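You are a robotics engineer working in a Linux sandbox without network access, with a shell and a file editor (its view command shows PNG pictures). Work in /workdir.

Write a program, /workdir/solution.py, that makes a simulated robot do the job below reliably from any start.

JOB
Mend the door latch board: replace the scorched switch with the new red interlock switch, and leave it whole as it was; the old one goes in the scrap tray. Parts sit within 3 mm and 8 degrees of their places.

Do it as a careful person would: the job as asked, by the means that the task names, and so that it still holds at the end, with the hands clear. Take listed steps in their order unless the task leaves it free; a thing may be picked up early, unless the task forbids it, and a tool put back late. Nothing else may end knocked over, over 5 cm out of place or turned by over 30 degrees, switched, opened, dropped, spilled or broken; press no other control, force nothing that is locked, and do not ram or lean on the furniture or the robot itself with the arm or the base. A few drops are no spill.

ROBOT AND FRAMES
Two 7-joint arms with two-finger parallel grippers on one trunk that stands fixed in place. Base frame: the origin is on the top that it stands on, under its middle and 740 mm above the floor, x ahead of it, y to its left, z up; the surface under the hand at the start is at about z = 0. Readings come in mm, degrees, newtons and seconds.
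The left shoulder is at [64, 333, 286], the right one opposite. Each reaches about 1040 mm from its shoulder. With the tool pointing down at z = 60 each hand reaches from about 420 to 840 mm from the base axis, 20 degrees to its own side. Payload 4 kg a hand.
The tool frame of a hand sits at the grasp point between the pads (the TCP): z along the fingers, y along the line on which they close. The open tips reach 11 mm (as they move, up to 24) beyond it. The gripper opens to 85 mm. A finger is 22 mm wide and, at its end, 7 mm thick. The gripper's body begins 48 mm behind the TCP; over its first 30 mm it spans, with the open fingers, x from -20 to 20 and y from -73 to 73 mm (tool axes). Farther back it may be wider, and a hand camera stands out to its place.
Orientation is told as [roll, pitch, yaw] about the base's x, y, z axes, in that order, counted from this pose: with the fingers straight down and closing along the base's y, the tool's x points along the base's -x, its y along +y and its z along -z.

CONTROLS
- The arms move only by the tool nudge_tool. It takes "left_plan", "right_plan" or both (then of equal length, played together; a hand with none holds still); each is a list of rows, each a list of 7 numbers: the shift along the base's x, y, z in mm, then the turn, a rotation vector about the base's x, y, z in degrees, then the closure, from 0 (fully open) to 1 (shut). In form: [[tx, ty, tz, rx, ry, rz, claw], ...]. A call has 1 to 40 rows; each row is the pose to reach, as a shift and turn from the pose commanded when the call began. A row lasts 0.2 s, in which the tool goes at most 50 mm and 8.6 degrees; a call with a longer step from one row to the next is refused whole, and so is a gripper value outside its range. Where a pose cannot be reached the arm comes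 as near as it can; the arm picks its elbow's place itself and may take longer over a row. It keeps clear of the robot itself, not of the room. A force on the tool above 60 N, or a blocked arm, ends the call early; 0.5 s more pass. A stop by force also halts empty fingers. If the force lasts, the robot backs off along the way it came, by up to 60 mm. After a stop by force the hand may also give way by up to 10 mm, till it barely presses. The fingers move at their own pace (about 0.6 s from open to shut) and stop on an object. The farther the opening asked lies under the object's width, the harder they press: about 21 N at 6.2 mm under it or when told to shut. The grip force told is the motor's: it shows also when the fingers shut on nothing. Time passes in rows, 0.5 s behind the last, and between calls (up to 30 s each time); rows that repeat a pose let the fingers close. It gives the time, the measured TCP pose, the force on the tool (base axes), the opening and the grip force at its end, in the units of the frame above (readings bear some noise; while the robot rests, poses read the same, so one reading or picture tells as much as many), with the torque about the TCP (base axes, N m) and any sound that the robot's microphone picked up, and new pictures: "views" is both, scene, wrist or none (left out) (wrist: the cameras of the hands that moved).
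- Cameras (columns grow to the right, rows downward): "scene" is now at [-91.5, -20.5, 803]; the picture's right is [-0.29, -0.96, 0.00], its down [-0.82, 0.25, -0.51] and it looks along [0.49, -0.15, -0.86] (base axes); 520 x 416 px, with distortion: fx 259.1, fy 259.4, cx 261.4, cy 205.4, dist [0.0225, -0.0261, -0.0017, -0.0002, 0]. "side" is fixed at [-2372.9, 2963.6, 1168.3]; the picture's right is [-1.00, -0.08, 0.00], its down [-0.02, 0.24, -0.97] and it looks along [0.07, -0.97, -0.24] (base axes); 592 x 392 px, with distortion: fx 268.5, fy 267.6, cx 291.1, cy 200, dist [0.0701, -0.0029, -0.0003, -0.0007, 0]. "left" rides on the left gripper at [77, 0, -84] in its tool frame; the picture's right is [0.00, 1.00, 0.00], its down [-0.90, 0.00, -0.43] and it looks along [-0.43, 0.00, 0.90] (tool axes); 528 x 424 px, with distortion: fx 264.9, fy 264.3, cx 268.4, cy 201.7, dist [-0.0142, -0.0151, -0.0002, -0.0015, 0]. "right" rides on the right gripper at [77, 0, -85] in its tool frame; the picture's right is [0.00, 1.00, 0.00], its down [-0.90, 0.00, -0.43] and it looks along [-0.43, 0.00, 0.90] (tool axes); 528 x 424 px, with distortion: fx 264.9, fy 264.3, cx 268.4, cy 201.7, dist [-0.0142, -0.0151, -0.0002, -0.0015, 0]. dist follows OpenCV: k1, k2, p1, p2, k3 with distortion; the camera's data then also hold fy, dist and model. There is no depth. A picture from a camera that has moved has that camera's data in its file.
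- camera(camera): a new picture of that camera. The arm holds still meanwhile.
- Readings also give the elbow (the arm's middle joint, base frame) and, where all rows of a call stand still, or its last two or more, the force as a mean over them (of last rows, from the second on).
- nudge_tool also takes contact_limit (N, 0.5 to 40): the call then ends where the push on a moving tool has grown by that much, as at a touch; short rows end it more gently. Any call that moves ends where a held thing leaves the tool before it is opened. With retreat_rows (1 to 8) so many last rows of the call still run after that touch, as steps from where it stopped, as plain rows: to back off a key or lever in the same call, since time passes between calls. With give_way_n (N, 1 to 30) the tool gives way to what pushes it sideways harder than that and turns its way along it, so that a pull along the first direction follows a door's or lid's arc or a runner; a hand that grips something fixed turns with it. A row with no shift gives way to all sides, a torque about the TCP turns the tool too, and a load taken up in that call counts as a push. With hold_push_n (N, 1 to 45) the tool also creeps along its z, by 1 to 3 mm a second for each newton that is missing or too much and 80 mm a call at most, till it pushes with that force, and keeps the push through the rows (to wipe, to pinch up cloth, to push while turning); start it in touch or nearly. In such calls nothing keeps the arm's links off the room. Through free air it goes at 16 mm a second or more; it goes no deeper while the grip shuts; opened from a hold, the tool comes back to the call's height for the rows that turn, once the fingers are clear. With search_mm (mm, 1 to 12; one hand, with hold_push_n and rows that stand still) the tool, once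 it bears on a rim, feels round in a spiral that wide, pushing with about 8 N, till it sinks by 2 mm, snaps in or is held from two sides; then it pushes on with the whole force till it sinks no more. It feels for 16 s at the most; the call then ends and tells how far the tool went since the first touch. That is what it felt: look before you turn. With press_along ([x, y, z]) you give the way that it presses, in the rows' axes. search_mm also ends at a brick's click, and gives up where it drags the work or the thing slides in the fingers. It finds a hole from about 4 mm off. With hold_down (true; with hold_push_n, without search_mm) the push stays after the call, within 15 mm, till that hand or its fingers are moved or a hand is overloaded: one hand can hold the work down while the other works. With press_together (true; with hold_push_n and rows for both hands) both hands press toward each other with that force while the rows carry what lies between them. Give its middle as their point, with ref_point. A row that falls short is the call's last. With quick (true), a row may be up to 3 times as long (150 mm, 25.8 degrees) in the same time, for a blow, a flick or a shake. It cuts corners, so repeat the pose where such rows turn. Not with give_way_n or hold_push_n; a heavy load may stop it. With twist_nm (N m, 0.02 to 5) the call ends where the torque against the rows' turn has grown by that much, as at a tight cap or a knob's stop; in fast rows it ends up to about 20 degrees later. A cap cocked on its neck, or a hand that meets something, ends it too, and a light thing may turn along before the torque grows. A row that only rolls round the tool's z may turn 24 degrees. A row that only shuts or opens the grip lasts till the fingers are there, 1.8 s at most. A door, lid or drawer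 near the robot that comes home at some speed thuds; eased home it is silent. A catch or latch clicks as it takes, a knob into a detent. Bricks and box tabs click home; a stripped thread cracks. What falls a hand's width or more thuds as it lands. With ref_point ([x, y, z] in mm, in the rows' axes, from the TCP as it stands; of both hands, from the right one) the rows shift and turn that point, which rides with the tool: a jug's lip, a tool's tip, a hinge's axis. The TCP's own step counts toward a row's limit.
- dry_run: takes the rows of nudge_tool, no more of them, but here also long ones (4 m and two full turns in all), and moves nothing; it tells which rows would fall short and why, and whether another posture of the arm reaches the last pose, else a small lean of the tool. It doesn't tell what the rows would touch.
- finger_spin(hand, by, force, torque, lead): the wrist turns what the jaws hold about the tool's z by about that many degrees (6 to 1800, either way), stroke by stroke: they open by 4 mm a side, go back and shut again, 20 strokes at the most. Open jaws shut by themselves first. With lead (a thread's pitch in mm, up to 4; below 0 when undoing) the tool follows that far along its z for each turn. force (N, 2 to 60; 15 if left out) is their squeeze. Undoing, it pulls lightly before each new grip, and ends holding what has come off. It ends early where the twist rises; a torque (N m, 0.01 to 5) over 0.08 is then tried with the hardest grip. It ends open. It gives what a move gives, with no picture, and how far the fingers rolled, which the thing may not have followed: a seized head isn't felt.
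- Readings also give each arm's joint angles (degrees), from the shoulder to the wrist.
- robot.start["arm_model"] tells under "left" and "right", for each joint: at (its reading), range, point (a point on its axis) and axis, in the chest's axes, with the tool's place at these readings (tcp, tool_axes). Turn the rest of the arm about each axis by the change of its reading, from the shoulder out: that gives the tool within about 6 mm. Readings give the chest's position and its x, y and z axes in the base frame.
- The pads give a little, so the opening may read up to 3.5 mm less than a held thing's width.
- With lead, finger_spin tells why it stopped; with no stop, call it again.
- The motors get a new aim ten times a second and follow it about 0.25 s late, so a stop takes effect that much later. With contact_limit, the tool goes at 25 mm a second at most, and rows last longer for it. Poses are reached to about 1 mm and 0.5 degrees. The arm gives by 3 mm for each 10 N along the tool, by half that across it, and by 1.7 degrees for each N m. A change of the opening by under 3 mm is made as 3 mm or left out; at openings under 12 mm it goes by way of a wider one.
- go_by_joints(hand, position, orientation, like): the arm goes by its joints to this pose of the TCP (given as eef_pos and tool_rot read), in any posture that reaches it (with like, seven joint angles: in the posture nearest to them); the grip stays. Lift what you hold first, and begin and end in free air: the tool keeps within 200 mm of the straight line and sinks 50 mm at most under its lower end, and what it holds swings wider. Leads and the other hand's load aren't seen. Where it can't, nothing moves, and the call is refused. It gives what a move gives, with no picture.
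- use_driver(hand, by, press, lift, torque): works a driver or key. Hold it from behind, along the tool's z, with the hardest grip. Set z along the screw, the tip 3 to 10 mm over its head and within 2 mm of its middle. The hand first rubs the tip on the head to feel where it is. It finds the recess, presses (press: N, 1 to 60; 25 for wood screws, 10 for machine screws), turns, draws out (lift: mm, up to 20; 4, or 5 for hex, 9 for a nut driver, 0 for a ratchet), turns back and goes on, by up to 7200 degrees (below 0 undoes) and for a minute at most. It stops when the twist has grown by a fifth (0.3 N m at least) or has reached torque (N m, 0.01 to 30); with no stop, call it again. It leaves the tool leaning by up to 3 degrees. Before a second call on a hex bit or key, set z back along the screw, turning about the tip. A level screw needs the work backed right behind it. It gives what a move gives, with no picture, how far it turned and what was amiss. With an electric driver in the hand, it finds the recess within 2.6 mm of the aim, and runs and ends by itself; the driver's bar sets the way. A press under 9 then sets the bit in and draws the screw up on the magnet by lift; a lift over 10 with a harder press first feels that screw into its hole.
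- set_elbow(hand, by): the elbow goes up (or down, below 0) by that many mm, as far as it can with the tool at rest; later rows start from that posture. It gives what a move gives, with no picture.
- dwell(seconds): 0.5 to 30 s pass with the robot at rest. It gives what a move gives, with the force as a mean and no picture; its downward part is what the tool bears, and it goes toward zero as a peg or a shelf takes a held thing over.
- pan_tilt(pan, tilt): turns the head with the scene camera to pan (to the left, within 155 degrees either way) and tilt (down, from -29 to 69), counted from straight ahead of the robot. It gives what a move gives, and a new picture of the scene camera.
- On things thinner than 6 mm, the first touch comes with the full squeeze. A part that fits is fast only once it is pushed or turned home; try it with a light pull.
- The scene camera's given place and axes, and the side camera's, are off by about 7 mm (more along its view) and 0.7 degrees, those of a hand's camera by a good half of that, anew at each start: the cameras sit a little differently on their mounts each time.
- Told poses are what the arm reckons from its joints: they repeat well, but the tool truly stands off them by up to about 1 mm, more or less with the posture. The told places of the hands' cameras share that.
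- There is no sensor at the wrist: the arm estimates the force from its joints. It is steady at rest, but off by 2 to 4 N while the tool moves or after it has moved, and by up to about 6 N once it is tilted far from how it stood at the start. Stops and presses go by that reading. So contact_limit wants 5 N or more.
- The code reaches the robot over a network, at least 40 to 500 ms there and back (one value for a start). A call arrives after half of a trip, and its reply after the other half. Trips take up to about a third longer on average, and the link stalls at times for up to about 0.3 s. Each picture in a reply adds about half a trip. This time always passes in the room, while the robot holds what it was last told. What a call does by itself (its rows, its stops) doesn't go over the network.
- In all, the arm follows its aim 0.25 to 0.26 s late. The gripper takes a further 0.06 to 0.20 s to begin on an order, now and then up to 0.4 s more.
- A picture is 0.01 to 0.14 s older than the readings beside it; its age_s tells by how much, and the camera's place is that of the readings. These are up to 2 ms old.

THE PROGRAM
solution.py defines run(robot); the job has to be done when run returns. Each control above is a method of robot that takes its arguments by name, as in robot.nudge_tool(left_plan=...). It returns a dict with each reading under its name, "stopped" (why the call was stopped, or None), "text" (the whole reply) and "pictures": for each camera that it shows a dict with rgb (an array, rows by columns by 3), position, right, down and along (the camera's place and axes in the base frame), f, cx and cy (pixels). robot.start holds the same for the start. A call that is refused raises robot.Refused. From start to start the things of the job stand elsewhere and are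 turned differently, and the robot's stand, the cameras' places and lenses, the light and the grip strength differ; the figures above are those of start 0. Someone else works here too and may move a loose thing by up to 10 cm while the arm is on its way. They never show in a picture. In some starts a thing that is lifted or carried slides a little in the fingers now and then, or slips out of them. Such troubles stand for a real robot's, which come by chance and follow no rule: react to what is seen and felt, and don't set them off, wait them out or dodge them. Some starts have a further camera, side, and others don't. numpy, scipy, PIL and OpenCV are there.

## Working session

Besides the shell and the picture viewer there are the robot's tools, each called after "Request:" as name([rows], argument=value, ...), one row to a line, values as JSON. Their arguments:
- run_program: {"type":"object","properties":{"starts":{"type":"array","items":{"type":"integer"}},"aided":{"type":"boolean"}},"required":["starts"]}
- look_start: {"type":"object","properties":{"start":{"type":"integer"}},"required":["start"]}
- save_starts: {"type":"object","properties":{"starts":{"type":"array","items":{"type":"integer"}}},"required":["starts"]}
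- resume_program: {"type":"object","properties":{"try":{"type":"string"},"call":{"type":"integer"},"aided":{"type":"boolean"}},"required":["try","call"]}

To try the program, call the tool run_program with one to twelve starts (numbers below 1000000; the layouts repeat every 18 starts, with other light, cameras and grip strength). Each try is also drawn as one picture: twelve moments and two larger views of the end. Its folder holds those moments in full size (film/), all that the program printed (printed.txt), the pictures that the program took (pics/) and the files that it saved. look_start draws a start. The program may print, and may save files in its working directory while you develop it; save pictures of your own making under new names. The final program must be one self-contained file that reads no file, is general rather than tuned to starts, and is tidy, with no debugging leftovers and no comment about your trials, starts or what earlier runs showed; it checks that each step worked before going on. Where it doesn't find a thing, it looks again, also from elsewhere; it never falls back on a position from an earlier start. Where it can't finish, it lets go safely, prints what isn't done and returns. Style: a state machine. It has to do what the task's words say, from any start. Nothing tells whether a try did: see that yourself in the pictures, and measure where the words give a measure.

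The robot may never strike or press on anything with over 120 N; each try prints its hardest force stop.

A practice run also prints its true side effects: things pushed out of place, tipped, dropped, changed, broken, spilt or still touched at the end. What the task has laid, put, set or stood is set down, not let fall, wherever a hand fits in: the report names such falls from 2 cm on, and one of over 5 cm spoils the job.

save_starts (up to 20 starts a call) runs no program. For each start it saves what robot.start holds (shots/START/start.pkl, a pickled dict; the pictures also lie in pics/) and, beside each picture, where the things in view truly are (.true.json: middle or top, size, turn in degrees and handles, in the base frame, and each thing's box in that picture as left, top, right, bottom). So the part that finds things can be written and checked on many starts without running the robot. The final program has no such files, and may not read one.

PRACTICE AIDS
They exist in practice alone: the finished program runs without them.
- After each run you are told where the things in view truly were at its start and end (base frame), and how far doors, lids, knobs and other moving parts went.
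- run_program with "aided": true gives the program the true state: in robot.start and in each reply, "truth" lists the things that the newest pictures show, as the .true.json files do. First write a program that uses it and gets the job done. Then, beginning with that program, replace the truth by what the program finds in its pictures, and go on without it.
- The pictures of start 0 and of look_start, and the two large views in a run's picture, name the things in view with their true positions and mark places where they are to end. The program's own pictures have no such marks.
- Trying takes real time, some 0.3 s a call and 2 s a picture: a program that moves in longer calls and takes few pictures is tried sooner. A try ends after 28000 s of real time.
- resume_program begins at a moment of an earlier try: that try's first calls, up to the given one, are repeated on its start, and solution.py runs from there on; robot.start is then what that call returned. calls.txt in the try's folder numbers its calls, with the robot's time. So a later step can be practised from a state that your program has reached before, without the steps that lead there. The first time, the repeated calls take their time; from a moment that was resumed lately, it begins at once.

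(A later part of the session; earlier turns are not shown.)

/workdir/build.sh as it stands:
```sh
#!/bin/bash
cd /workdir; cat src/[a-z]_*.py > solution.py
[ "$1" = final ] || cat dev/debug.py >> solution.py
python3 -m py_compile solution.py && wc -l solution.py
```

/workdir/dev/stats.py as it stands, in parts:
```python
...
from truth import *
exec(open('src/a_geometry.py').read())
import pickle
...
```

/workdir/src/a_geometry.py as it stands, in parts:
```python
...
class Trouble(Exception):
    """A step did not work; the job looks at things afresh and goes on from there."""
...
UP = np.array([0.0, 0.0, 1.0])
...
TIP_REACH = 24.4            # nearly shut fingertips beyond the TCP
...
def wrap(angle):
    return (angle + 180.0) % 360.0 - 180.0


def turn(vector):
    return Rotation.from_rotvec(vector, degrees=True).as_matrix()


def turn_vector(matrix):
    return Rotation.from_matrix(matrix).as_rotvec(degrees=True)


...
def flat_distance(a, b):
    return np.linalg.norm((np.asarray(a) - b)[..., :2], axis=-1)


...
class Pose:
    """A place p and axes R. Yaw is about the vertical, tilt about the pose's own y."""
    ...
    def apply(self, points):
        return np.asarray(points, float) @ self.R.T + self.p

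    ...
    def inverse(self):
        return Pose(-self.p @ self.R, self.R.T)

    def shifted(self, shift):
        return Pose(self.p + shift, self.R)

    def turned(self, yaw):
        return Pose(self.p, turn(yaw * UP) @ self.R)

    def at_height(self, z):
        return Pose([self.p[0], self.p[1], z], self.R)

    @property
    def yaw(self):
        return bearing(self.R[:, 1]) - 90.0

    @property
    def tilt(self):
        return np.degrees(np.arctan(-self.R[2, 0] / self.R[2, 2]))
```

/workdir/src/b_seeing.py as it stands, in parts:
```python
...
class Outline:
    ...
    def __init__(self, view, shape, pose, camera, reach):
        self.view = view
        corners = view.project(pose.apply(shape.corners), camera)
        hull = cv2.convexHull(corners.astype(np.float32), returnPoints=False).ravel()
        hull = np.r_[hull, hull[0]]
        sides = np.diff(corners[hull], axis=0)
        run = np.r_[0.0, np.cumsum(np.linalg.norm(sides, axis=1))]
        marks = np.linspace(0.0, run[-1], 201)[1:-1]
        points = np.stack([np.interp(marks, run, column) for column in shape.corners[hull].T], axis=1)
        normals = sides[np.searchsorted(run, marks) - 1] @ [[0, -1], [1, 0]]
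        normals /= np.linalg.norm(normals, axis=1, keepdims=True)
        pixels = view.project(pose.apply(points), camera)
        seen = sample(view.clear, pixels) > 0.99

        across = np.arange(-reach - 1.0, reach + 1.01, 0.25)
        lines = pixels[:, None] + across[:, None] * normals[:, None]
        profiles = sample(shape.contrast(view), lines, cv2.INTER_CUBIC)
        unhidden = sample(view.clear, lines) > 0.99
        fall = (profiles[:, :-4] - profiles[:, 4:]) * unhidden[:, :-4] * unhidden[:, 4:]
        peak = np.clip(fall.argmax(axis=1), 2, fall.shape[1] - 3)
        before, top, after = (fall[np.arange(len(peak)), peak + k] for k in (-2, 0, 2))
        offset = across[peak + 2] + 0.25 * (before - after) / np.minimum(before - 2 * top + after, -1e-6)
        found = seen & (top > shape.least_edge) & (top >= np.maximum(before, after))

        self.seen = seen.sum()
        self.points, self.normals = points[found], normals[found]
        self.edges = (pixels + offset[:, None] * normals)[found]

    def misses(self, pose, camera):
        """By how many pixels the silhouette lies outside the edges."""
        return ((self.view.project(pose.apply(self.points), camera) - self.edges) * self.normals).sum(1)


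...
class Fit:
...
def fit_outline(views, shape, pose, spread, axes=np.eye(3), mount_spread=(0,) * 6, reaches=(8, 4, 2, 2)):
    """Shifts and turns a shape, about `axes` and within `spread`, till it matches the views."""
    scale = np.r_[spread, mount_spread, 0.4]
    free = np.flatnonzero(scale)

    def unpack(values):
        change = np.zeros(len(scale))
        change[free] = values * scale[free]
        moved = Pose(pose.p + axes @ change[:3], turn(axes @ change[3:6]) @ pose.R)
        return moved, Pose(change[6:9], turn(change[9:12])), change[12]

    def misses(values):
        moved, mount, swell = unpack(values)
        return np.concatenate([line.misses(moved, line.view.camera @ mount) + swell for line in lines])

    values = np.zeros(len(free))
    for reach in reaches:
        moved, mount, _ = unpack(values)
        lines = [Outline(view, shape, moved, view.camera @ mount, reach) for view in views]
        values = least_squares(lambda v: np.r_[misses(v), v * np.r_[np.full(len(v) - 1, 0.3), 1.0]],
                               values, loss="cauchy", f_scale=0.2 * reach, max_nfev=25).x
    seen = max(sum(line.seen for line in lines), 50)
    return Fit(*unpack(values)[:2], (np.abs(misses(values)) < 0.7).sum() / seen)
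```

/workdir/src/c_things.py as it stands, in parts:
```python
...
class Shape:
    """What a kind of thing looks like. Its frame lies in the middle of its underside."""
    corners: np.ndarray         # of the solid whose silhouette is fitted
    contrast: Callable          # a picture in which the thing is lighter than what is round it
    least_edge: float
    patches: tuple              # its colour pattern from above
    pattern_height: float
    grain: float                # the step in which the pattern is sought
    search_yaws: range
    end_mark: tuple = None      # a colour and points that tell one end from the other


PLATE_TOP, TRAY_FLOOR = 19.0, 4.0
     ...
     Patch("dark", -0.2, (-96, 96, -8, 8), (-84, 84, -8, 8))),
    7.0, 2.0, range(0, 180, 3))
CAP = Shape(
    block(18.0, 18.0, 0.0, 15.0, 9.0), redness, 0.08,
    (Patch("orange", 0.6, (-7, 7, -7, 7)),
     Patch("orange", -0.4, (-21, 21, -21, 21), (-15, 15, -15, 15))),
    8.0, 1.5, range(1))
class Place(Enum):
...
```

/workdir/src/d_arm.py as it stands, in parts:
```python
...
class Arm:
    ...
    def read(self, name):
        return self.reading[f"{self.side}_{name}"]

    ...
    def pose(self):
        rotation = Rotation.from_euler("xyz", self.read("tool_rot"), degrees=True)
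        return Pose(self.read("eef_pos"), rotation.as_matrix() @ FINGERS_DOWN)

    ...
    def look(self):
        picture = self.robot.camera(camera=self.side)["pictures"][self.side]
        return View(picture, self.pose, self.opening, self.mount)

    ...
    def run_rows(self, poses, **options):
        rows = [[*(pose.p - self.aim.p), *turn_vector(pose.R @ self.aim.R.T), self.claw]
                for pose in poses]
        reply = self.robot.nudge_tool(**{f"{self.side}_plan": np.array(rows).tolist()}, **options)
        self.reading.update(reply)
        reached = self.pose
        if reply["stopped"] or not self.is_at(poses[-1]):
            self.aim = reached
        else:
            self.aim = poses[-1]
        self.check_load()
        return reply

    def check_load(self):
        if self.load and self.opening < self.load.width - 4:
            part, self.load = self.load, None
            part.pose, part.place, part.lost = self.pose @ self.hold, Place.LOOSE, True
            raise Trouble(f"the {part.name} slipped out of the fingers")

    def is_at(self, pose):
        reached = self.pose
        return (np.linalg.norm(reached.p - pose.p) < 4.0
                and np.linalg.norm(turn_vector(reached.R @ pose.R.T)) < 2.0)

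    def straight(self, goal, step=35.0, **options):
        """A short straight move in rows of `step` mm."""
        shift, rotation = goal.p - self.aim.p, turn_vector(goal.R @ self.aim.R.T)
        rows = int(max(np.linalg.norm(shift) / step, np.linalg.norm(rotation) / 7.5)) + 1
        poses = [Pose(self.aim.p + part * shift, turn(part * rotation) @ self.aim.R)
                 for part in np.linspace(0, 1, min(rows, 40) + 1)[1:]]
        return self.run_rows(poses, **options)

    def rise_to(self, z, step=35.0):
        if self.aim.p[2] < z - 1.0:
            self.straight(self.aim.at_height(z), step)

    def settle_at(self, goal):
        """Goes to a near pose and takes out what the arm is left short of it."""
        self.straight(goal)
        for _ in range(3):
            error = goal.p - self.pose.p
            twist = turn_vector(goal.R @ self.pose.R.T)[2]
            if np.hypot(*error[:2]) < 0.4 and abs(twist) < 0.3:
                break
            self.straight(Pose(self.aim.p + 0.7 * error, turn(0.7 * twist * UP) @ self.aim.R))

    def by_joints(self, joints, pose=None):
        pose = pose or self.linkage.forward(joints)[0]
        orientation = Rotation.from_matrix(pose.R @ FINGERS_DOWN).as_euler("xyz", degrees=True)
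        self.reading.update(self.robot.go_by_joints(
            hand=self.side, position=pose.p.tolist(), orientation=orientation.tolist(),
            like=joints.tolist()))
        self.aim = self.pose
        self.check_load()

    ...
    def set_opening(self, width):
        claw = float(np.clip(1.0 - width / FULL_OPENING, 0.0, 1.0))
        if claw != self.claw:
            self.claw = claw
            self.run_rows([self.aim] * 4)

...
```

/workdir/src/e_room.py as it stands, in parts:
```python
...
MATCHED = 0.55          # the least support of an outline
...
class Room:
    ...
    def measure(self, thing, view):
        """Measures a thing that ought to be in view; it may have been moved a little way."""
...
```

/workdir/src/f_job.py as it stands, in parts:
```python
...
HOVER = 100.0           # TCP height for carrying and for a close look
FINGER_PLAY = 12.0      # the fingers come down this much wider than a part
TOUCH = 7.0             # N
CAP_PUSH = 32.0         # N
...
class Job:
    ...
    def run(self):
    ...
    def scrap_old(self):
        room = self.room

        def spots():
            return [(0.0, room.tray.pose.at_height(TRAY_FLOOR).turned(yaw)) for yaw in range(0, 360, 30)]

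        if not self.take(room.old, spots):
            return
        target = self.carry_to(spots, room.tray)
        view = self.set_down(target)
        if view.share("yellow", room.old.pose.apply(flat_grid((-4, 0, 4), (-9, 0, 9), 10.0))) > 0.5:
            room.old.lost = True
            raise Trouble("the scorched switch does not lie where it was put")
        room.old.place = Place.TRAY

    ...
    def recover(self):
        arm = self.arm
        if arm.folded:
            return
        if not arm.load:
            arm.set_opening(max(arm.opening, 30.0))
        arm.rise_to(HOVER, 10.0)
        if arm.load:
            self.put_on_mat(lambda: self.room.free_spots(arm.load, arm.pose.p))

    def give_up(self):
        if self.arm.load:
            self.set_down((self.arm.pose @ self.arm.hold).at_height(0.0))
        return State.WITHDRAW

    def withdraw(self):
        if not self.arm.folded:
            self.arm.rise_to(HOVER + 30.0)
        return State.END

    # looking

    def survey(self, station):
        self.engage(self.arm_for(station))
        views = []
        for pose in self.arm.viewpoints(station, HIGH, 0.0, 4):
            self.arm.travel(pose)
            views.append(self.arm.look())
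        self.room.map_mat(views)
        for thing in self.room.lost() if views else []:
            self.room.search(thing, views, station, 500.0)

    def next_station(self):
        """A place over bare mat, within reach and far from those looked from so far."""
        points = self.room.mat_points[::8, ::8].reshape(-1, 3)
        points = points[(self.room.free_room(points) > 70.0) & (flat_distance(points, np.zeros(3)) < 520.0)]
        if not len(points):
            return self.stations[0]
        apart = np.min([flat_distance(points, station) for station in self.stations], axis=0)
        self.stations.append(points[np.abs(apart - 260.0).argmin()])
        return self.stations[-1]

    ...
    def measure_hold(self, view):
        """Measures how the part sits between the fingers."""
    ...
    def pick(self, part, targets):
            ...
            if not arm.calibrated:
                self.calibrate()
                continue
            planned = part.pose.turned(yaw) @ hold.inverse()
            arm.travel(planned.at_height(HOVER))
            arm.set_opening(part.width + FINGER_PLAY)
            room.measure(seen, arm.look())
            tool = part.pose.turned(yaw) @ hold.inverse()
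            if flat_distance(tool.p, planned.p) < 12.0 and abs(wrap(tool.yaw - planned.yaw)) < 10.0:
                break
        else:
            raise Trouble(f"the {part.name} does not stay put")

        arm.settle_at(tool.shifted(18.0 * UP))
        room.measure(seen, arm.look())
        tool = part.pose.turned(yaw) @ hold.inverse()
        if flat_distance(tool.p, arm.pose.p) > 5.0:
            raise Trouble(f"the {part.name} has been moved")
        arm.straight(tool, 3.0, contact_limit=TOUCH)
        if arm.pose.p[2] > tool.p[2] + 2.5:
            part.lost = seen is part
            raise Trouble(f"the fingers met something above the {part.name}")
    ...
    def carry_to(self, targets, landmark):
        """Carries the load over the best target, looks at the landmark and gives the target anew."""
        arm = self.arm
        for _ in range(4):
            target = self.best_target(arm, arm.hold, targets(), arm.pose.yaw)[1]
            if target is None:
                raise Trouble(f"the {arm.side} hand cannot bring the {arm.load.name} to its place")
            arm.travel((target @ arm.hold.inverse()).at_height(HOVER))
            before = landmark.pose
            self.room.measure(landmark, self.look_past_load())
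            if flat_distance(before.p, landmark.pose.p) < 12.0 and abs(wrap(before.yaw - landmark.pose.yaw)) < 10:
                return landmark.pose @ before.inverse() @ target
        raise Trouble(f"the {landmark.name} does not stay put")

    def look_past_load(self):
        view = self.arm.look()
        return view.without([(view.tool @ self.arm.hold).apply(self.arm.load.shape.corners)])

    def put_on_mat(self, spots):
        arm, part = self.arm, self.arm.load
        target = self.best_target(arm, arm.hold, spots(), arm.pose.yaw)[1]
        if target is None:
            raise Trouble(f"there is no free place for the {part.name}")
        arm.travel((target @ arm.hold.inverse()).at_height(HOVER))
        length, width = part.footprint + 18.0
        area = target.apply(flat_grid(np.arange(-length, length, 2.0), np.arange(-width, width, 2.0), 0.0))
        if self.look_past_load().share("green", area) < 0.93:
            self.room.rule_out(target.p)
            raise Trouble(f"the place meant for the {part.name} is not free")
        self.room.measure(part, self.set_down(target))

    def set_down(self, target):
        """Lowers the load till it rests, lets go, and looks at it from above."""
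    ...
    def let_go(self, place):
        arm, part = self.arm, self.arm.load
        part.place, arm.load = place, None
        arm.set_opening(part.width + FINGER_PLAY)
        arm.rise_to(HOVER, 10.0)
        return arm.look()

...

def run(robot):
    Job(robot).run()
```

Request:
run_program(starts=[0])

```text
start 0: the program ran to its end; ended at 323 s after 212 calls; force stops 0; side effects: none; picture: runs/012_start0/film.png
truly, at the start (base frame, mm): latch board middle [377.0, -217.0, 24.0], turned -24.0 degrees; grey monitor switch middle [344.0, -198.0, 24.0], turned -24.0 degrees; red interlock switch middle [213.0, -115.0, 5.0], turned -129.0 degrees; blue sensing switch middle [417.0, -230.0, 24.0], turned -24.0 degrees; keeper bar middle [377.0, -217.0, 34.0], turned -24.0 degrees; retainer cap middle [315.0, -190.0, 47.0], turned -24.0 degrees; retainer cap middle [439.0, -245.0, 47.0], turned -24.0 degrees; scorched switch middle [380.0, -214.0, 24.0], turned -24.0 degrees; scrap top [511.0, -387.0, 4.0], turned -45.0 degrees; leaflet middle [551.0, -71.0, 133.0], turned -40.0 degrees; scrap tray middle [511.0, -387.0, 12.0], turned -45.0 degrees
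truly, at the end (base frame, mm): latch board middle [377.0, -217.0, 24.0], turned -24.0 degrees; grey monitor switch middle [344.0, -198.0, 24.0], turned -24.0 degrees; red interlock switch middle [380.0, -214.0, 24.0], turned -24.0 degrees; blue sensing switch middle [417.0, -230.0, 24.0], turned -24.0 degrees; keeper bar middle [378.0, -218.0, 34.0], turned -24.0 degrees; retainer cap middle [315.0, -190.0, 47.0], turned -24.0 degrees; retainer cap middle [439.0, -245.0, 47.0], turned -175.0 degrees; scorched switch middle [518.0, -384.0, 9.0], turned -15.0 degrees; scrap top [511.0, -387.0, 4.0], turned -45.0 degrees; scrap tray middle [511.0, -387.0, 12.0], turned -45.0 degrees; leaflet middle [551.0, -71.0, 133.0], turned -40.0 degrees
FIT_BAR: the keeper bar has been moved
The latch board is mended.
```

```bash
cd /workdir && awk '/== fit_switch/{p=1} p' runs/012_start0/log.txt | cut -c1-210 | sed 's/the force on the tool changed by as much as was asked/TOUCH/' | head -120; grep == runs/012_start0/log.txt | tr '\n' ' '
```

```text
== fit_switch t=181.2 cpu=12
  #105 nudge r n=9 d=[-147.5   17.3  300. ]  -> [ 367.4 -365.4  400. ] [  -0.2   -0.1 -128.1] F=[0.5 1.  0.2] o=28.4  
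  #106 go_by r n=1 d=[0 0 0]  -> [ 505.1 -379.8  804.2] [  68.9   29.3 -107.3] F=[-0.1  0.1  3.5] o=28.4  
  #107 go_by r n=1 d=[0 0 0]  -> [ 125.2 -282.9 1224.2] [149.   17.5 -28.6] F=[-3.6 -2.2  2.9] o=28.4  
  #108 go_by l n=1 d=[0 0 0]  -> [425.6  72.4 803.6] [ 25.4  70.2 171.7] F=[ 1.4  2.3 -0.4] o=28.4  
  #109 go_by l n=1 d=[0 0 0]  -> [314.9 149.1 424.4] [  0.   -0.1 152.6] F=[ 1.5  2.4 -0.4] o=28.4  
  #110 nudge l n=12 d=[-106.4 -268.4 -324.4]  -> [ 210.3 -118.3  100.8] [ -0.2   0.  140.3] F=[ 0.8  1.4 -0.2] o=28.4  
  look v029 left [ 210.3 -118.3  100.8] y140.3 t0.0
    fit ['SWITCH'] [ 203.13 -117.82    0.  ] y-137.8 t-0.0 d=[-1.51 -1.75  0.  ] dy=-7.78 sup=0.20
    spot ['SWITCH'] 1.00 [ 209.14 -111.57    0.  ] y50.0 t-0.0
    fit ['SWITCH'] [ 210.51 -111.74    0.  ] y-129.0 t-0.0 d=[ 1.36 -0.17  0.  ] dy=1.05 sup=0.70
  #112 nudge l n=2 d=[  5.9   4.4 -55.8]  -> [ 215.7 -113.9   44.6] [ -0.2  -0.1 141.2] F=[ 0.8  1.  -0.8] o=28.4  
  #113 nudge l n=1 d=[-0.9 -0.7 -0.3]  -> [ 215.  -114.8   44.2] [ -0.2   0.  141.3] F=[ 1.4  1.  -1.7] o=28.4  
  #114 nudge l n=1 d=[-0.4 -0.1  0. ]  -> [ 213.6 -115.6   44.1] [ -0.2   0.  140.8] F=[ 1.3  1.1 -1.4] o=28.4  
  #115 nudge l n=1 d=[0.6 0.5 0.1]  -> [ 214.3 -114.4   44. ] [ -0.2   0.  140.8] F=[ 1.3  1.2 -1.2] o=28.4  
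  look v030 left [ 214.3 -114.4   44. ] y140.8 t0.0
    fit ['SWITCH'] [ 210.31 -111.5     0.  ] y-128.7 t-0.0 d=[-0.2   0.24  0.  ] dy=0.27 sup=0.69
  #117 nudge l n=6 d=[  0.6   0.5 -17.8] {'contact_limit': 7.0} -> [ 214.7 -114.5   26.2] [ -0.2   0.  141.2] F=[1.4 1.3 0.3] o=28.4  
  #118 nudge l n=4 d=[0. 0. 0.]  -> [ 214.7 -114.5   26.2] [ -0.2   0.  141.2] F=[ 1.2  0.8 -0.5] o=15.9  
  #119 nudge l n=4 d=[0. 0. 6.] {'contact_limit': 35.0} -> [ 215.2 -114.    32.7] [ -0.1   0.  141.2] F=[ 1.2  1.4 -1.2] o=15.9  
  #120 nudge l n=7 d=[ 0.   0.  67.8]  -> [ 215.8 -114.2  100.3] [ -0.1   0.  141.2] F=[-0.4  1.6 -1.2] o=15.9  
  #121 nudge l n=14 d=[164.3 -99.    0. ]  -> [ 379.  -213.5   99.8] [  -0.1    0.2 -114.4] F=[ 1.1  1.4 -0.7] o=15.9  
  look v031 left [ 379.  -213.5   99.8] y-114.4 t0.2
    fit ['BOARD'] [ 375.9  -221.42    0.  ] y-24.5 t-0.0 d=[1.01 1.33 0.  ] dy=-0.25 sup=0.96
  look v032 left [ 379.  -213.5   99.8] y-114.4 t0.2
    fit ['SWITCH'] [ 376.84 -219.1    73.58] y-24.3 t-0.1 d=[-0.42 -0.67  0.  ] dy=0.00 sup=0.77
    fit ['BOARD'] [ 375.86 -221.39    0.  ] y-24.5 t-0.0 d=[-0.03  0.02  0.  ] dy=0.03 sup=0.90
  #124 nudge l n=2 d=[  1.4   2.  -44.8]  -> [ 381.  -212.    54.8] [  -0.1    0.2 -114.5] F=[ 1.7  1.7 -0.6] o=15.9  
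  #125 nudge l n=1 d=[-0.7  0.3  0.3]  -> [ 380.3 -211.3   55.5] [  -0.1    0.3 -114.5] F=[ 1.6  1.9 -1.6] o=15.9  
  #126 nudge l n=1 d=[-0.2 -0.2 -0.2]  -> [ 380.4 -211.2   55.4] [  -0.1    0.2 -114.5] F=[ 1.5  1.9 -1.7] o=15.9  
  #127 nudge l n=1 d=[-0.3 -0.3 -0.1]  -> [ 379.2 -210.9   55.5] [  -0.1    0.2 -114.5] F=[ 1.3  1.5 -1.7] o=15.9  
  look v033 left [ 379.2 -210.9   55.5] y-114.5 t0.2
    fit ['SWITCH'] [ 377.01 -216.43   29.28] y-24.4 t-0.1 d=[-0.02  0.07  0.  ] dy=0.00 sup=0.85
    fit ['BOARD'] [ 375.65 -221.47    0.  ] y-24.5 t-0.0 d=[-0.21 -0.07  0.  ] dy=0.02 sup=0.93
  #129 nudge l n=1 d=[1.  0.2 0.1]  -> [ 380.6 -211.5   55.5] [  -0.1    0.2 -114.5] F=[ 1.3  1.6 -1.4] o=15.9  
  #130 nudge l n=1 d=[-0.6 -0.2 -0.2]  -> [ 380.5 -211.5   55.3] [  -0.1    0.2 -114.5] F=[ 1.4  1.6 -1.4] o=15.9  
  #131 nudge l n=1 d=[-0.5 -0.2 -0.1]  -> [ 379.2 -212.2   55.4] [  -0.1    0.3 -114.5] F=[ 1.6  1.2 -1.9] o=15.9  
  #132 nudge l n=1 d=[ 0.4  0.3 -0.1]  -> [ 379.6 -211.    55.2] [  -0.1    0.2 -114.5] F=[ 1.7  0.7 -1.7] o=15.9  
  #133 nudge l n=15 d=[  0.    0.  -14.6] {'contact_limit': 7.0} -> [ 379.7 -212.2   44.8] [   0.     0.  -114.5] F=[0.5 0.  0.8] o=15.9 stopped in row 15 (left hand): the force on the tool changed by as much a
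  #134 nudge l n=4 d=[0. 0. 0.]  -> [ 380.4 -211.3   44.8] [   0.     0.  -114.5] F=[ 1.1  0.8 -0.3] o=28.4  
  #135 nudge l n=6 d=[ 0.   0.  55.2]  -> [ 379.8 -211.2  100.5] [   0.     0.  -114.5] F=[1.7 1.5 0.2] o=28.4  
  look v034 left [ 379.8 -211.2  100.5] y-114.5 t0.0
== fit_bar t=227.3 cpu=13
  #137 nudge l n=17 d=[-161.4 -104.4    0. ]  -> [ 218.8 -315.7   99.5] [ -0.3   0.1 119.5] F=[-0.7  2.9 -0.1] o=28.4  
  look v035 left [ 218.8 -315.7   99.5] y119.5 t0.1
    fit ['BAR'] [ 218.22 -316.87    0.  ] y120.0 t-0.0 d=[-0.05 -0.26  0.  ] dy=-0.01 sup=0.96
  #139 nudge l n=2 d=[ -0.1  -0.3 -55.8]  -> [ 218.5 -315.9   43.8] [ -0.2   0.1 119.7] F=[ 0.2  1.1 -0.1] o=28.4  
  #140 nudge l n=1 d=[-0.2 -0.7  0.3]  -> [ 218.2 -316.8   45.2] [ -0.1   0.2 119.7] F=[0.1 1.  0.1] o=28.4  
  look v036 left [ 218.2 -316.8   45.2] y119.7 t0.2
    fit ['BAR'] [ 218.22 -316.87    0.  ] y120.0 t-0.0 d=[0. 0. 0.] dy=0.00 sup=0.00
    spot ['BAR'] 0.57 [ 204.22 -350.87    0.  ] y117.0 t-0.0
    fit ['BAR'] [ 235.4  -406.83    0.  ] y119.9 t-0.0 d=[ 31.18 -55.96   0.  ] dy=2.91 sup=0.78
!! the keeper bar has been moved
== recover t=233.5 cpu=14
  #142 nudge l n=4 d=[0. 0. 0.]  -> [ 218.3 -316.6   44.9] [ -0.1   0.1 119.7] F=[0.1 1.  0.2] o=28.4  
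  #143 nudge l n=6 d=[ 0.   0.  55.5]  -> [ 218.  -316.4  100.2] [ -0.1   0.2 119.7] F=[1.1 2.6 0.2] o=28.4  
== fit_bar t=237.3 cpu=14
  #144 nudge l n=3 d=[ 14.8 -84.9   0. ]  -> [ 233.1 -401.9  100.1] [ -0.1  11.9 119.8] F=[-0.5  1.  -1.6] o=28.4  
  #145 nudge l n=4 d=[0. 0. 0.]  -> [ 233.1 -402.   100.4] [ -0.2  12.2 119.7] F=[-0.5  1.1 -1.3] o=28.4  
  look v037 left [ 233.1 -402.   100.4] y119.7 t12.2
    fit ['BAR'] [ 235.52 -405.22    0.  ] y120.1 t-0.0 d=[0.12 1.61 0.  ] dy=0.15 sup=0.92
  #147 nudge l n=2 d=[  0.1   1.6 -54. ]  -> [ 233.  -400.    45.8] [ -0.2  12.2 119.7] F=[ 1.   1.1 -0.2] o=28.4  
  #148 nudge l n=1 d=[-0.  -0.6  0.1]  -> [ 233.1 -400.7   46.2] [ -0.2  12.2 120.2] F=[ 0.2  1.4 -0.9] o=28.4  
  look v038 left [ 233.1 -400.7   46.2] y120.2 t12.2
    fit ['BAR'] [ 235.31 -405.24    0.  ] y120.1 t-0.0 d=[-0.21 -0.02  0.  ] dy=0.09 sup=0.90
  #150 nudge l n=7 d=[ -0.2   0.6 -18.1] {'contact_limit': 7.0} -> [ 233.2 -400.1   27.7] [ -0.2  12.2 120.2] F=[ 0.6  1.4 -0.5] o=28.4  
  #151 nudge l n=4 d=[0. 0. 0.]  -> [ 233.3 -400.    28. ] [ -0.2  12.2 120.2] F=[ 0.2  1.1 -0.3] o=15.9  
  #152 nudge l n=4 d=[0. 0. 6.] {'contact_limit': 35.0} -> [ 232.9 -400.    34.1] [ -0.2  12.2 120.2] F=[ 0.9  0.7 -1.3] o=15.9  
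  #153 nudge l n=7 d=[ 0.  0. 66.]  -> [ 232.9 -399.9  100. ] [ -0.2  12.1 120.2] F=[1.1 3.1 0.1] o=15.9  
  #154 nudge l n=7 d=[140.1 186.6   0. ]  -> [ 373.7 -213.   100. ] [ -0.3  12.3 155.6] F=[ 0.3  2.4 -0.2] o=15.9  
  look v039 left [ 373.7 -213.   100. ] y155.7 t12.3
    fit ['BOARD'] [ 375.53 -221.38    0.  ] y-24.6 t-0.0 d=[-0.12  0.09  0.  ] dy=-0.09 sup=1.00
  look v040 left [ 373.7 -213.   100. ] y155.7 t12.3
    fit ['BAR'] [ 378.27 -215.28   72.57] y155.4 t0.5 d=[-0.16  0.8   0.57] dy=-0.21 sup=0.95
    fit ['BOARD'] [ 375.49 -221.32    0.  ] y-24.6 t-0.0 d=[-0.05  0.05  0.  ] dy=0.01 sup=0.87
  #157 nudge l n=1 d=[  0.2  -0.7 -21.5]  -> [ 373.  -213.9   78.1] [ -0.5  12.  155.5] F=[ 1.2  0.8 -1.9] o=15.9  
  #158 nudge l n=1 d=[-0.  -0.8  0.3]  -> [ 372.9 -215.    79.1] [ -0.5  12.1 155.5] F=[ 0.8  0.3 -1.5] o=15.9  
  look v041 left [ 372.9 -215.    79.1] y155.6 t12.1
    fit ['BAR'] [ 377.54 -217.02   51.52] y155.3 t0.2 d=[ 0.12  0.15 -0.13] dy=0.04 sup=0.94
    fit ['BOARD'] [ 375.39 -221.25    0.  ] y-24.6 t-0.0 d=[-0.09  0.07  0.  ] dy=-0.02 sup=0.86
  #160 nudge l n=1 d=[-0.2  0.7 -0.1]  -> [ 373.2 -213.8   78.9] [ -0.5  12.1 155.5] F=[ 0.9  0.8 -0.8] o=15.9  
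  #161 nudge l n=1 d=[-0.3 -0.9 -0.2]  -> [ 372.8 -215.1   78.8] [ -0.5  12.1 155.5] F=[ 0.9  0.8 -0.9] o=15.9  
  #162 nudge l n=27 d=[  0.    0.  -26.5] {'contact_limit': 7.0} -> [ 372.9 -215.4   57.7] [ -0.5  12.1 155.5] F=[1.9 1.1 0.6] o=15.9 stopped in row 26 (left hand): the force on the tool changed by as much as w
  #163 nudge l n=4 d=[0. 0. 0.]  -> [ 373.  -215.4   57.6] [ -0.5  12.1 155.5] F=[1.9 0.6 0.7] o=28.4  
  #164 nudge l n=5 d=[ 0.   0.  42.3]  -> [ 372.4 -215.2  100.2] [ -0.5  12.1 155.5] F=[-0.1  2.4 -0.3] o=28.4  
  look v042 left [ 372.4 -215.2  100.2] y155.6 t12.1
== fit_cap t=263.8 cpu=14
  #166 nudge l n=4 d=[-137.4   26.6    0. ]  -> [ 235.4 -188.5   99.9] [  0.2  -0.1 150.2] F=[0.3 1.  0.2] o=28.4  
  #167 nudge l n=4 d=[0. 0. 0.]  -> [ 235.4 -188.5   99.8] [  0.2  -0.2 150.3] F=[0.4 1.1 0.5] o=28.4  
  look v043 left [ 235.4 -188.5   99.8] y150.3 t-0.2
    fit ['CAP'] [ 235.15 -189.22    0.  ] y120.0 t-0.0 d=[-0.33 -0.39  0.  ] dy=0.00 sup=0.83
  #169 nudge l n=2 d=[ -0.3  -0.4 -54.6]  -> [ 235.  -188.7   45.1] [  0.2  -0.2 150.3] F=[1.9 0.7 0.1] o=28.4  
  #170 nudge l n=1 d=[ 0.1 -0.4  0.2]  -> [ 234.8 -189.5   44.9] [  0.2  -0.2 149.7] F=[ 1.5  1.5 -0.1] o=28.4  
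  #171 nudge l n=1 d=[0.2 0.2 0.4]  -> [ 235.9 -189.7   46. ] [  0.2  -0.2 149.8] F=[ 1.9  1.3 -0.2] o=28.4  
  #172 nudge l n=1 d=[-0.5  0.3 -0.4]  -> [ 234.4 -189.1   45.8] [  0.2  -0.2 150.3] F=[1.9 0.6 0.4] o=28.4  
  look v044 left [ 234.4 -189.1   45.8] y150.3 t-0.2
    fit ['CAP'] [ 235.44 -189.18    0.  ] y120.0 t-0.0 d=[0.29 0.04 0.  ] dy=0.00 sup=0.97
  #174 nudge l n=7 d=[  0.5  -0.1 -18.1] {'contact_limit': 7.0} -> [ 235.  -188.8   26.8] [  0.1  -0.2 150.3] F=[ 0.7  1.3 -0.1] o=28.4  
  #175 nudge l n=4 d=[0. 0. 0.]  -> [ 235.1 -188.9   27. ] [  0.1  -0.2 149.8] F=[1.1 1.6 0.3] o=18.0  
  #176 nudge l n=4 d=[0. 0. 6.] {'contact_limit': 35.0} -> [ 235.5 -189.5   33.5] [  0.2  -0.2 149.8] F=[ 0.6  1.4 -0.6] o=18.0  
  #177 nudge l n=7 d=[ 0.   0.  66.6]  -> [ 235.4 -189.   100.1] [  0.1  -0.2 149.8] F=[ 0.2  0.3 -0.8] o=18.0  
  #178 nudge l n=3 d=[79.6  0.5  0. ]  -> [ 315.1 -188.    99.4] [  0.2  -0.5 155.2] F=[-1.3  1.2 -0.5] o=18.0  
  look v045 left [ 315.1 -188.    99.4] y155.2 t-0.5
    fit ['BOARD'] [ 375.76 -222.13    0.  ] y-24.6 t-0.0 d=[ 0.37 -0.88  0.  ] dy=0.01 sup=0.96
  look v046 left [ 315.1 -188.    99.4] y155.2 t-0.5
    fit ['CAP'] [ 315.7 -188.2   72.4] y155.4 t-0.3 d=[0.38 0.03 0.  ] dy=0.00 sup=1.00
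    fit ['BOARD'] [ 375.45 -222.1     0.  ] y-24.6 t-0.0 d=[-0.32  0.04  0.  ] dy=-0.01 sup=0.96
  #181 nudge l n=1 d=[ -0.3  -0.9 -22. ]  -> [ 314.6 -189.6   78.2] [  0.2  -0.4 155.2] F=[ 0.8  0.2 -0.1] o=18.0  
  look v047 left [ 314.6 -189.6   78.2] y155.2 t-0.4
    fit ['CAP'] [ 315.14 -189.74   51.2 ] y155.4 t-0.2 d=[-0.1   0.08  0.  ] dy=0.00 sup=0.68
    fit ['BOARD'] [ 375.59 -222.07    0.  ] y-24.6 t-0.0 d=[0.14 0.03 0.  ] dy=0.00 sup=0.95
  #183 nudge l n=1 d=[ 0.2 -0.1  0. ]  -> [ 314.5 -189.3   77.9] [  0.2  -0.4 155.2] F=[ 0.8  0.  -0.5] o=18.0  
  #184 nudge l n=1 d=[ 0.3 -0.2  0.1]  -> [ 315.2 -189.5   78. ] [  0.2  -0.4 155.2] F=[ 0.7  0.4 -0.7] o=18.0  
  #185 nudge l n=17 d=[  0.    0.  -16.1] {'contact_limit': 7.0} -> [ 315.2 -189.5   68. ] [  0.2  -0.4 155.2] F=[0.5 0.2 1. ] o=18.0 stopped in row 16 (left hand): the force on the tool changed by as much as w
  #186 nudge l n=14 d=[  0.   0. -13.] {'contact_limit': 32.0} -> [ 315.4 -189.5   63.9] [  0.2  -0.3 155.2] F=[-1.6  4.7 15.5] o=18.0  ['heard: snap']
  #187 nudge l n=4 d=[0. 0. 0.]  -> [ 315.4 -189.5   63.8] [  0.2  -0.3 155.1] F=[ 0.8 -0.2  0. ] o=30.4  
  #188 nudge l n=4 d=[ 0.   0.  36.1]  -> [ 315.1 -189.7   91.1] [  0.2  -0.3 155.1] F=[ 0.7  0.5 -1.3] o=29.9  
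  look v048 left [ 315.1 -189.7   91.1] y155.1 t-0.3
== fit_cap t=292.5 cpu=14
  #190 nudge l n=3 d=[ -15.5 -115.6    8.9]  -> [ 299.8 -304.9  100.4] [ -0.3   0.1 150.3] F=[ 1.5  2.6 -0.3] o=29.9  
== prepare t=0.0 cpu=0 == remove_cap t=23.3 cpu=8 == remove_cap t=70.6 cpu=10 == remove_bar t=95.8 cpu=11 == scrap_old t=126.2 cpu=11 == fit_switch t=181.2 cpu=12 == fit_bar t=227.3 cpu=13 == recover t=233.5 cpu=14 == fit_bar t=237.3 cpu=14 == fit_cap t=263.8 cpu=14 == fit_cap t=292.5 cpu=14 == inspect t=321.8 cpu=14 == withdraw t=321.8 cpu=14 
```

View /workdir/runs/012_start0/film.png

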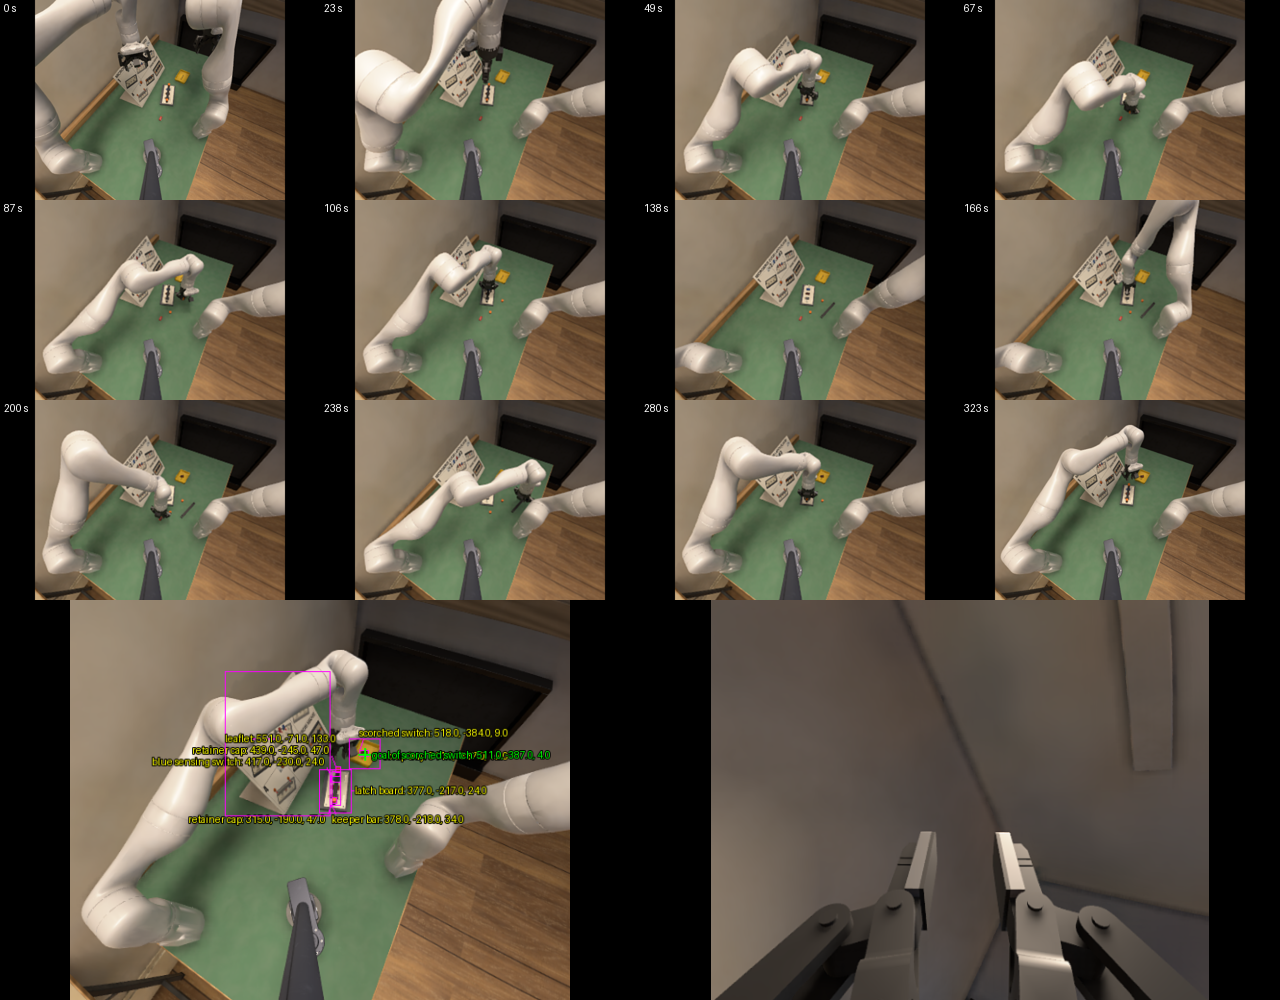

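```bash
cd /workdir && python3 - <<'E'
s=open('src/d_arm.py').read()
a=s.index('    def settle_at(self, goal):'); b=s.index('    def by_joints(')
s=s[:a]+s[b:]
s=s.replace('''        reached = self.pose
        if reply["stopped"] or not self.is_at(poses[-1]):
            self.aim = reached
        else:
            self.aim = poses[-1]
        self.check_load()
''','''        self.aim = self.pose if reply["stopped"] else poses[-1]
        if not options and self.is_at(self.aim):
            self.aim = self.aim.toward(self.pose, 0.3)      # evens out the scatter of single moves
        self.check_load()
''')
s=s.replace('''        shift, rotation = goal.p - self.aim.p, turn_vector(goal.R @ self.aim.R.T)
        rows = int(max(np.linalg.norm(shift) / step, np.linalg.norm(rotation) / 7.5)) + 1
        poses = [Pose(self.aim.p + part * shift, turn(part * rotation) @ self.aim.R)
                 for part in np.linspace(0, 1, min(rows, 40) + 1)[1:]]
        return self.run_rows(poses, **options)
''','''        distance, angle = self.aim.apart(goal)
        rows = min(int(max(distance / step, angle / 7.5)) + 1, 40)
        return self.run_rows([self.aim.toward(goal, (row + 1) / rows) for row in range(rows)], **options)
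''')
s=s.replace('''        reached = self.pose
        return (np.linalg.norm(reached.p - pose.p) < 4.0
                and np.linalg.norm(turn_vector(reached.R @ pose.R.T)) < 2.0)
''','''        return self.pose.is_near(pose, 4.0, 2.0)
''')
open('src/d_arm.py','w').write(s)

s=open('src/a_geometry.py').read()
s=s.replace('''    @property
    def yaw(self):''','''    def toward(self, other, share):
        rotation = turn(share * turn_vector(other.R @ self.R.T))
        return Pose(self.p + share * (other.p - self.p), rotation @ self.R)

    def apart(self, other):
        """The distance and the angle to another pose."""
        return np.linalg.norm(other.p - self.p), np.linalg.norm(turn_vector(other.R @ self.R.T))

    def is_near(self, other, distance, angle):
        return np.all(np.less(self.apart(other), (distance, angle)))

    @property
    def yaw(self):''')
open('src/a_geometry.py','w').write(s)

s=open('src/b_seeing.py').read()
s=s.replace('''        self.seen = seen.sum()
''','''        self.seen = points[seen]
''')
s=s.replace('''    seen = max(sum(line.seen for line in lines), 50)
    return Fit(*unpack(values)[:2], (np.abs(misses(values)) < 0.7).sum() / seen)
''','''    seen = np.vstack([line.seen for line in lines])
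    met = np.vstack([line.points for line in lines])[np.abs(misses(values)) < 0.8]
    support = len(met) / max(len(seen), 40)
    if shape.ends_from:
        ends_met, ends_seen = ((np.abs(points[:, 0]) > shape.ends_from).sum() for points in (met, seen))
        support = min(support, 0.25 + ends_met / max(ends_seen, 6))
    return Fit(*unpack(values)[:2], support)
''')
open('src/b_seeing.py','w').write(s)

s=open('src/c_things.py').read()
s=s.replace("that tell one end from the other\n","that tell one end from the other\n    ends_from: float = None     # a slender thing matches only if its ends, beyond this x, do\n")
s=s.replace("    7.0, 2.0, range(0, 180, 3))","    7.0, 2.0, range(0, 180, 3), ends_from=77.0)")
open('src/c_things.py','w').write(s)

s=open('src/f_job.py').read()
s=s.replace("arm.settle_at(tool.shifted(18.0 * UP))","arm.straight(tool.shifted(18.0 * UP))")
s=s.replace("if flat_distance(tool.p, planned.p) < 12.0 and abs(wrap(tool.yaw - planned.yaw)) < 10.0:","if tool.is_near(planned, 15.0, 10.0):")
s=s.replace('''            before = landmark.pose
            self.room.measure(landmark, self.look_past_load())
            if flat_distance(before.p, landmark.pose.p) < 12.0 and abs(wrap(before.yaw - landmark.pose.yaw)) < 10:
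                return landmark.pose @ before.inverse() @ target
''','''            before, view = landmark.pose, arm.look()
            self.room.measure(landmark, self.past_load(view))
            if landmark.pose.is_near(before, 15.0, 10.0):
                return before.inverse() @ target, view
''')
s=s.replace('''"""Carries the load over the best target, looks at the landmark and gives the target anew."""''','''"""Carries the load over the best target; gives it in the landmark's frame, and the view."""''')
s=s.replace('''    def look_past_load(self):
        view = self.arm.look()
''','''    def past_load(self, view):
''').replace("self.look_past_load().share","self.past_load(arm.look()).share")
s=s.replace('''        target = self.carry_to(spots, room.tray)
        view = self.set_down(target)
''','''        spot_in_tray = self.carry_to(spots, room.tray)[0]
        view = self.set_down(room.tray.pose @ spot_in_tray)
''')
a=s.index('        arm = self.arm\n        seat = room.board.pose.inverse()\n'); b=s.index('\n\ndef run(robot)')
s=s[:a]+'''        arm = self.arm
        seat, view = self.carry_to(seats, room.board)
        self.measure_hold(view)
        for _ in range(4):
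            ready = (room.board.pose @ seat).shifted((part.pin_length + 3.0) * UP)
            arm.straight(ready @ arm.hold.inverse(), 3.0, contact_limit=TOUCH)
            view = arm.look()
            self.measure_hold(view)
            room.measure(room.board, self.past_load(view))
            tool = room.board.pose @ seat @ arm.hold.inverse()
            arm.straight(tool.at_height(arm.aim.p[2]))
            arm.straight(tool.shifted(-5.0 * UP), 1.0, contact_limit=TOUCH)
            height = arm.pose.p[2] - tool.p[2]
            if height < 3.0:
                break
            arm.look()
        else:
            raise Trouble(f"the {part.name} did not go on")
        snapped = part.shape is CAP and self.push_home(8.0)
        part.pose = room.board.pose @ part.seat
        view = self.let_go(Place.BOARD)
        if not self.is_seated(part, view):
            part.place, part.lost = Place.LOOSE, True
            raise Trouble(f"the {part.name} is not in its place")
        if part.shape is CAP and not snapped:
            self.press(part)

    def push_home(self, depth):
        """Pushes straight down and eases off again; True if a snap was heard."""
        arm = self.arm
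        start = arm.aim
        reply = arm.straight(start.shifted(-depth * UP), 0.5, contact_limit=CAP_PUSH)
        arm.straight(start.at_height(arm.pose.p[2]), contact_limit=40.0)
        return "snap" in reply["text"]

    def press(self, cap):
        """Presses a cap home with the tips of the shut fingers."""
        arm = self.arm
        arm.set_opening(0.0)
        top = cap.pose.apply([0.0, 0.0, cap.shape.corners[:, 2].max()])
        tool = Pose(top, arm.aim.R) @ Pose([0.0, 0.0, -TIP_REACH])
        arm.straight(tool.shifted(12.0 * UP), 3.0, contact_limit=TOUCH)
        arm.straight(tool.shifted(-5.0 * UP), 1.0, contact_limit=TOUCH)
        self.push_home(13.0)
        arm.rise_to(HOVER, 10.0)
        arm.set_opening(cap.width + FINGER_PLAY)

    def is_seated(self, part, view):
        room = self.room
        room.measure(room.board, view)
        seat = room.board.pose @ part.seat
        fit = fit_outline([view], part.shape, seat, (2, 2, 0, 0, 0, 2 * (part.shape is not CAP)), reaches=(4, 2, 2))
        return fit.support > MATCHED and fit.pose.is_near(seat, 2.0, 4.0)
'''+s[b:]
open('src/f_job.py','w').write(s)
E
./build.sh; cat > dev/sum.py <<'E'
import sys,glob,re
for d in sorted(glob.glob(f'runs/{sys.argv[1]}_start*'),key=lambda x:int(x.split('start')[1])):
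    L=open(d+'/log.txt').read().split('\n'); st=''; out=[]
    for i,l in enumerate(L):
        if l.startswith('=='): st=l.split()[1]; 
        if l.startswith('!!') or 'REFUSED' in l: out.append(f'{st}@{i}:{l[3:90]}')
    n=lambda k:sum(k in l for l in L)
    print(d[5:],'snap',n('snap'),'joints',n('go_by'),'looks',n(' look '),'|',' ; '.join(out[:8]),f'(+{len(out)-8})' if len(out)>8 else '')
E
cat > dev/lg.sh <<'E'
#!/bin/bash
sed -n "$2,$3p" /workdir/runs/$1/log.txt | sed -E "s/stopped in row [0-9]+ \((left|right) hand\): the force on the tool changed by as much as was asked/TOUCH/; s/'contact_limit': /cl/; s/ +/ /g; s/\[ /[/g; s/nudge //" | cut -c1-${4:-190}
E
chmod +x dev/lg.sh
```

```text
1459 solution.py
```

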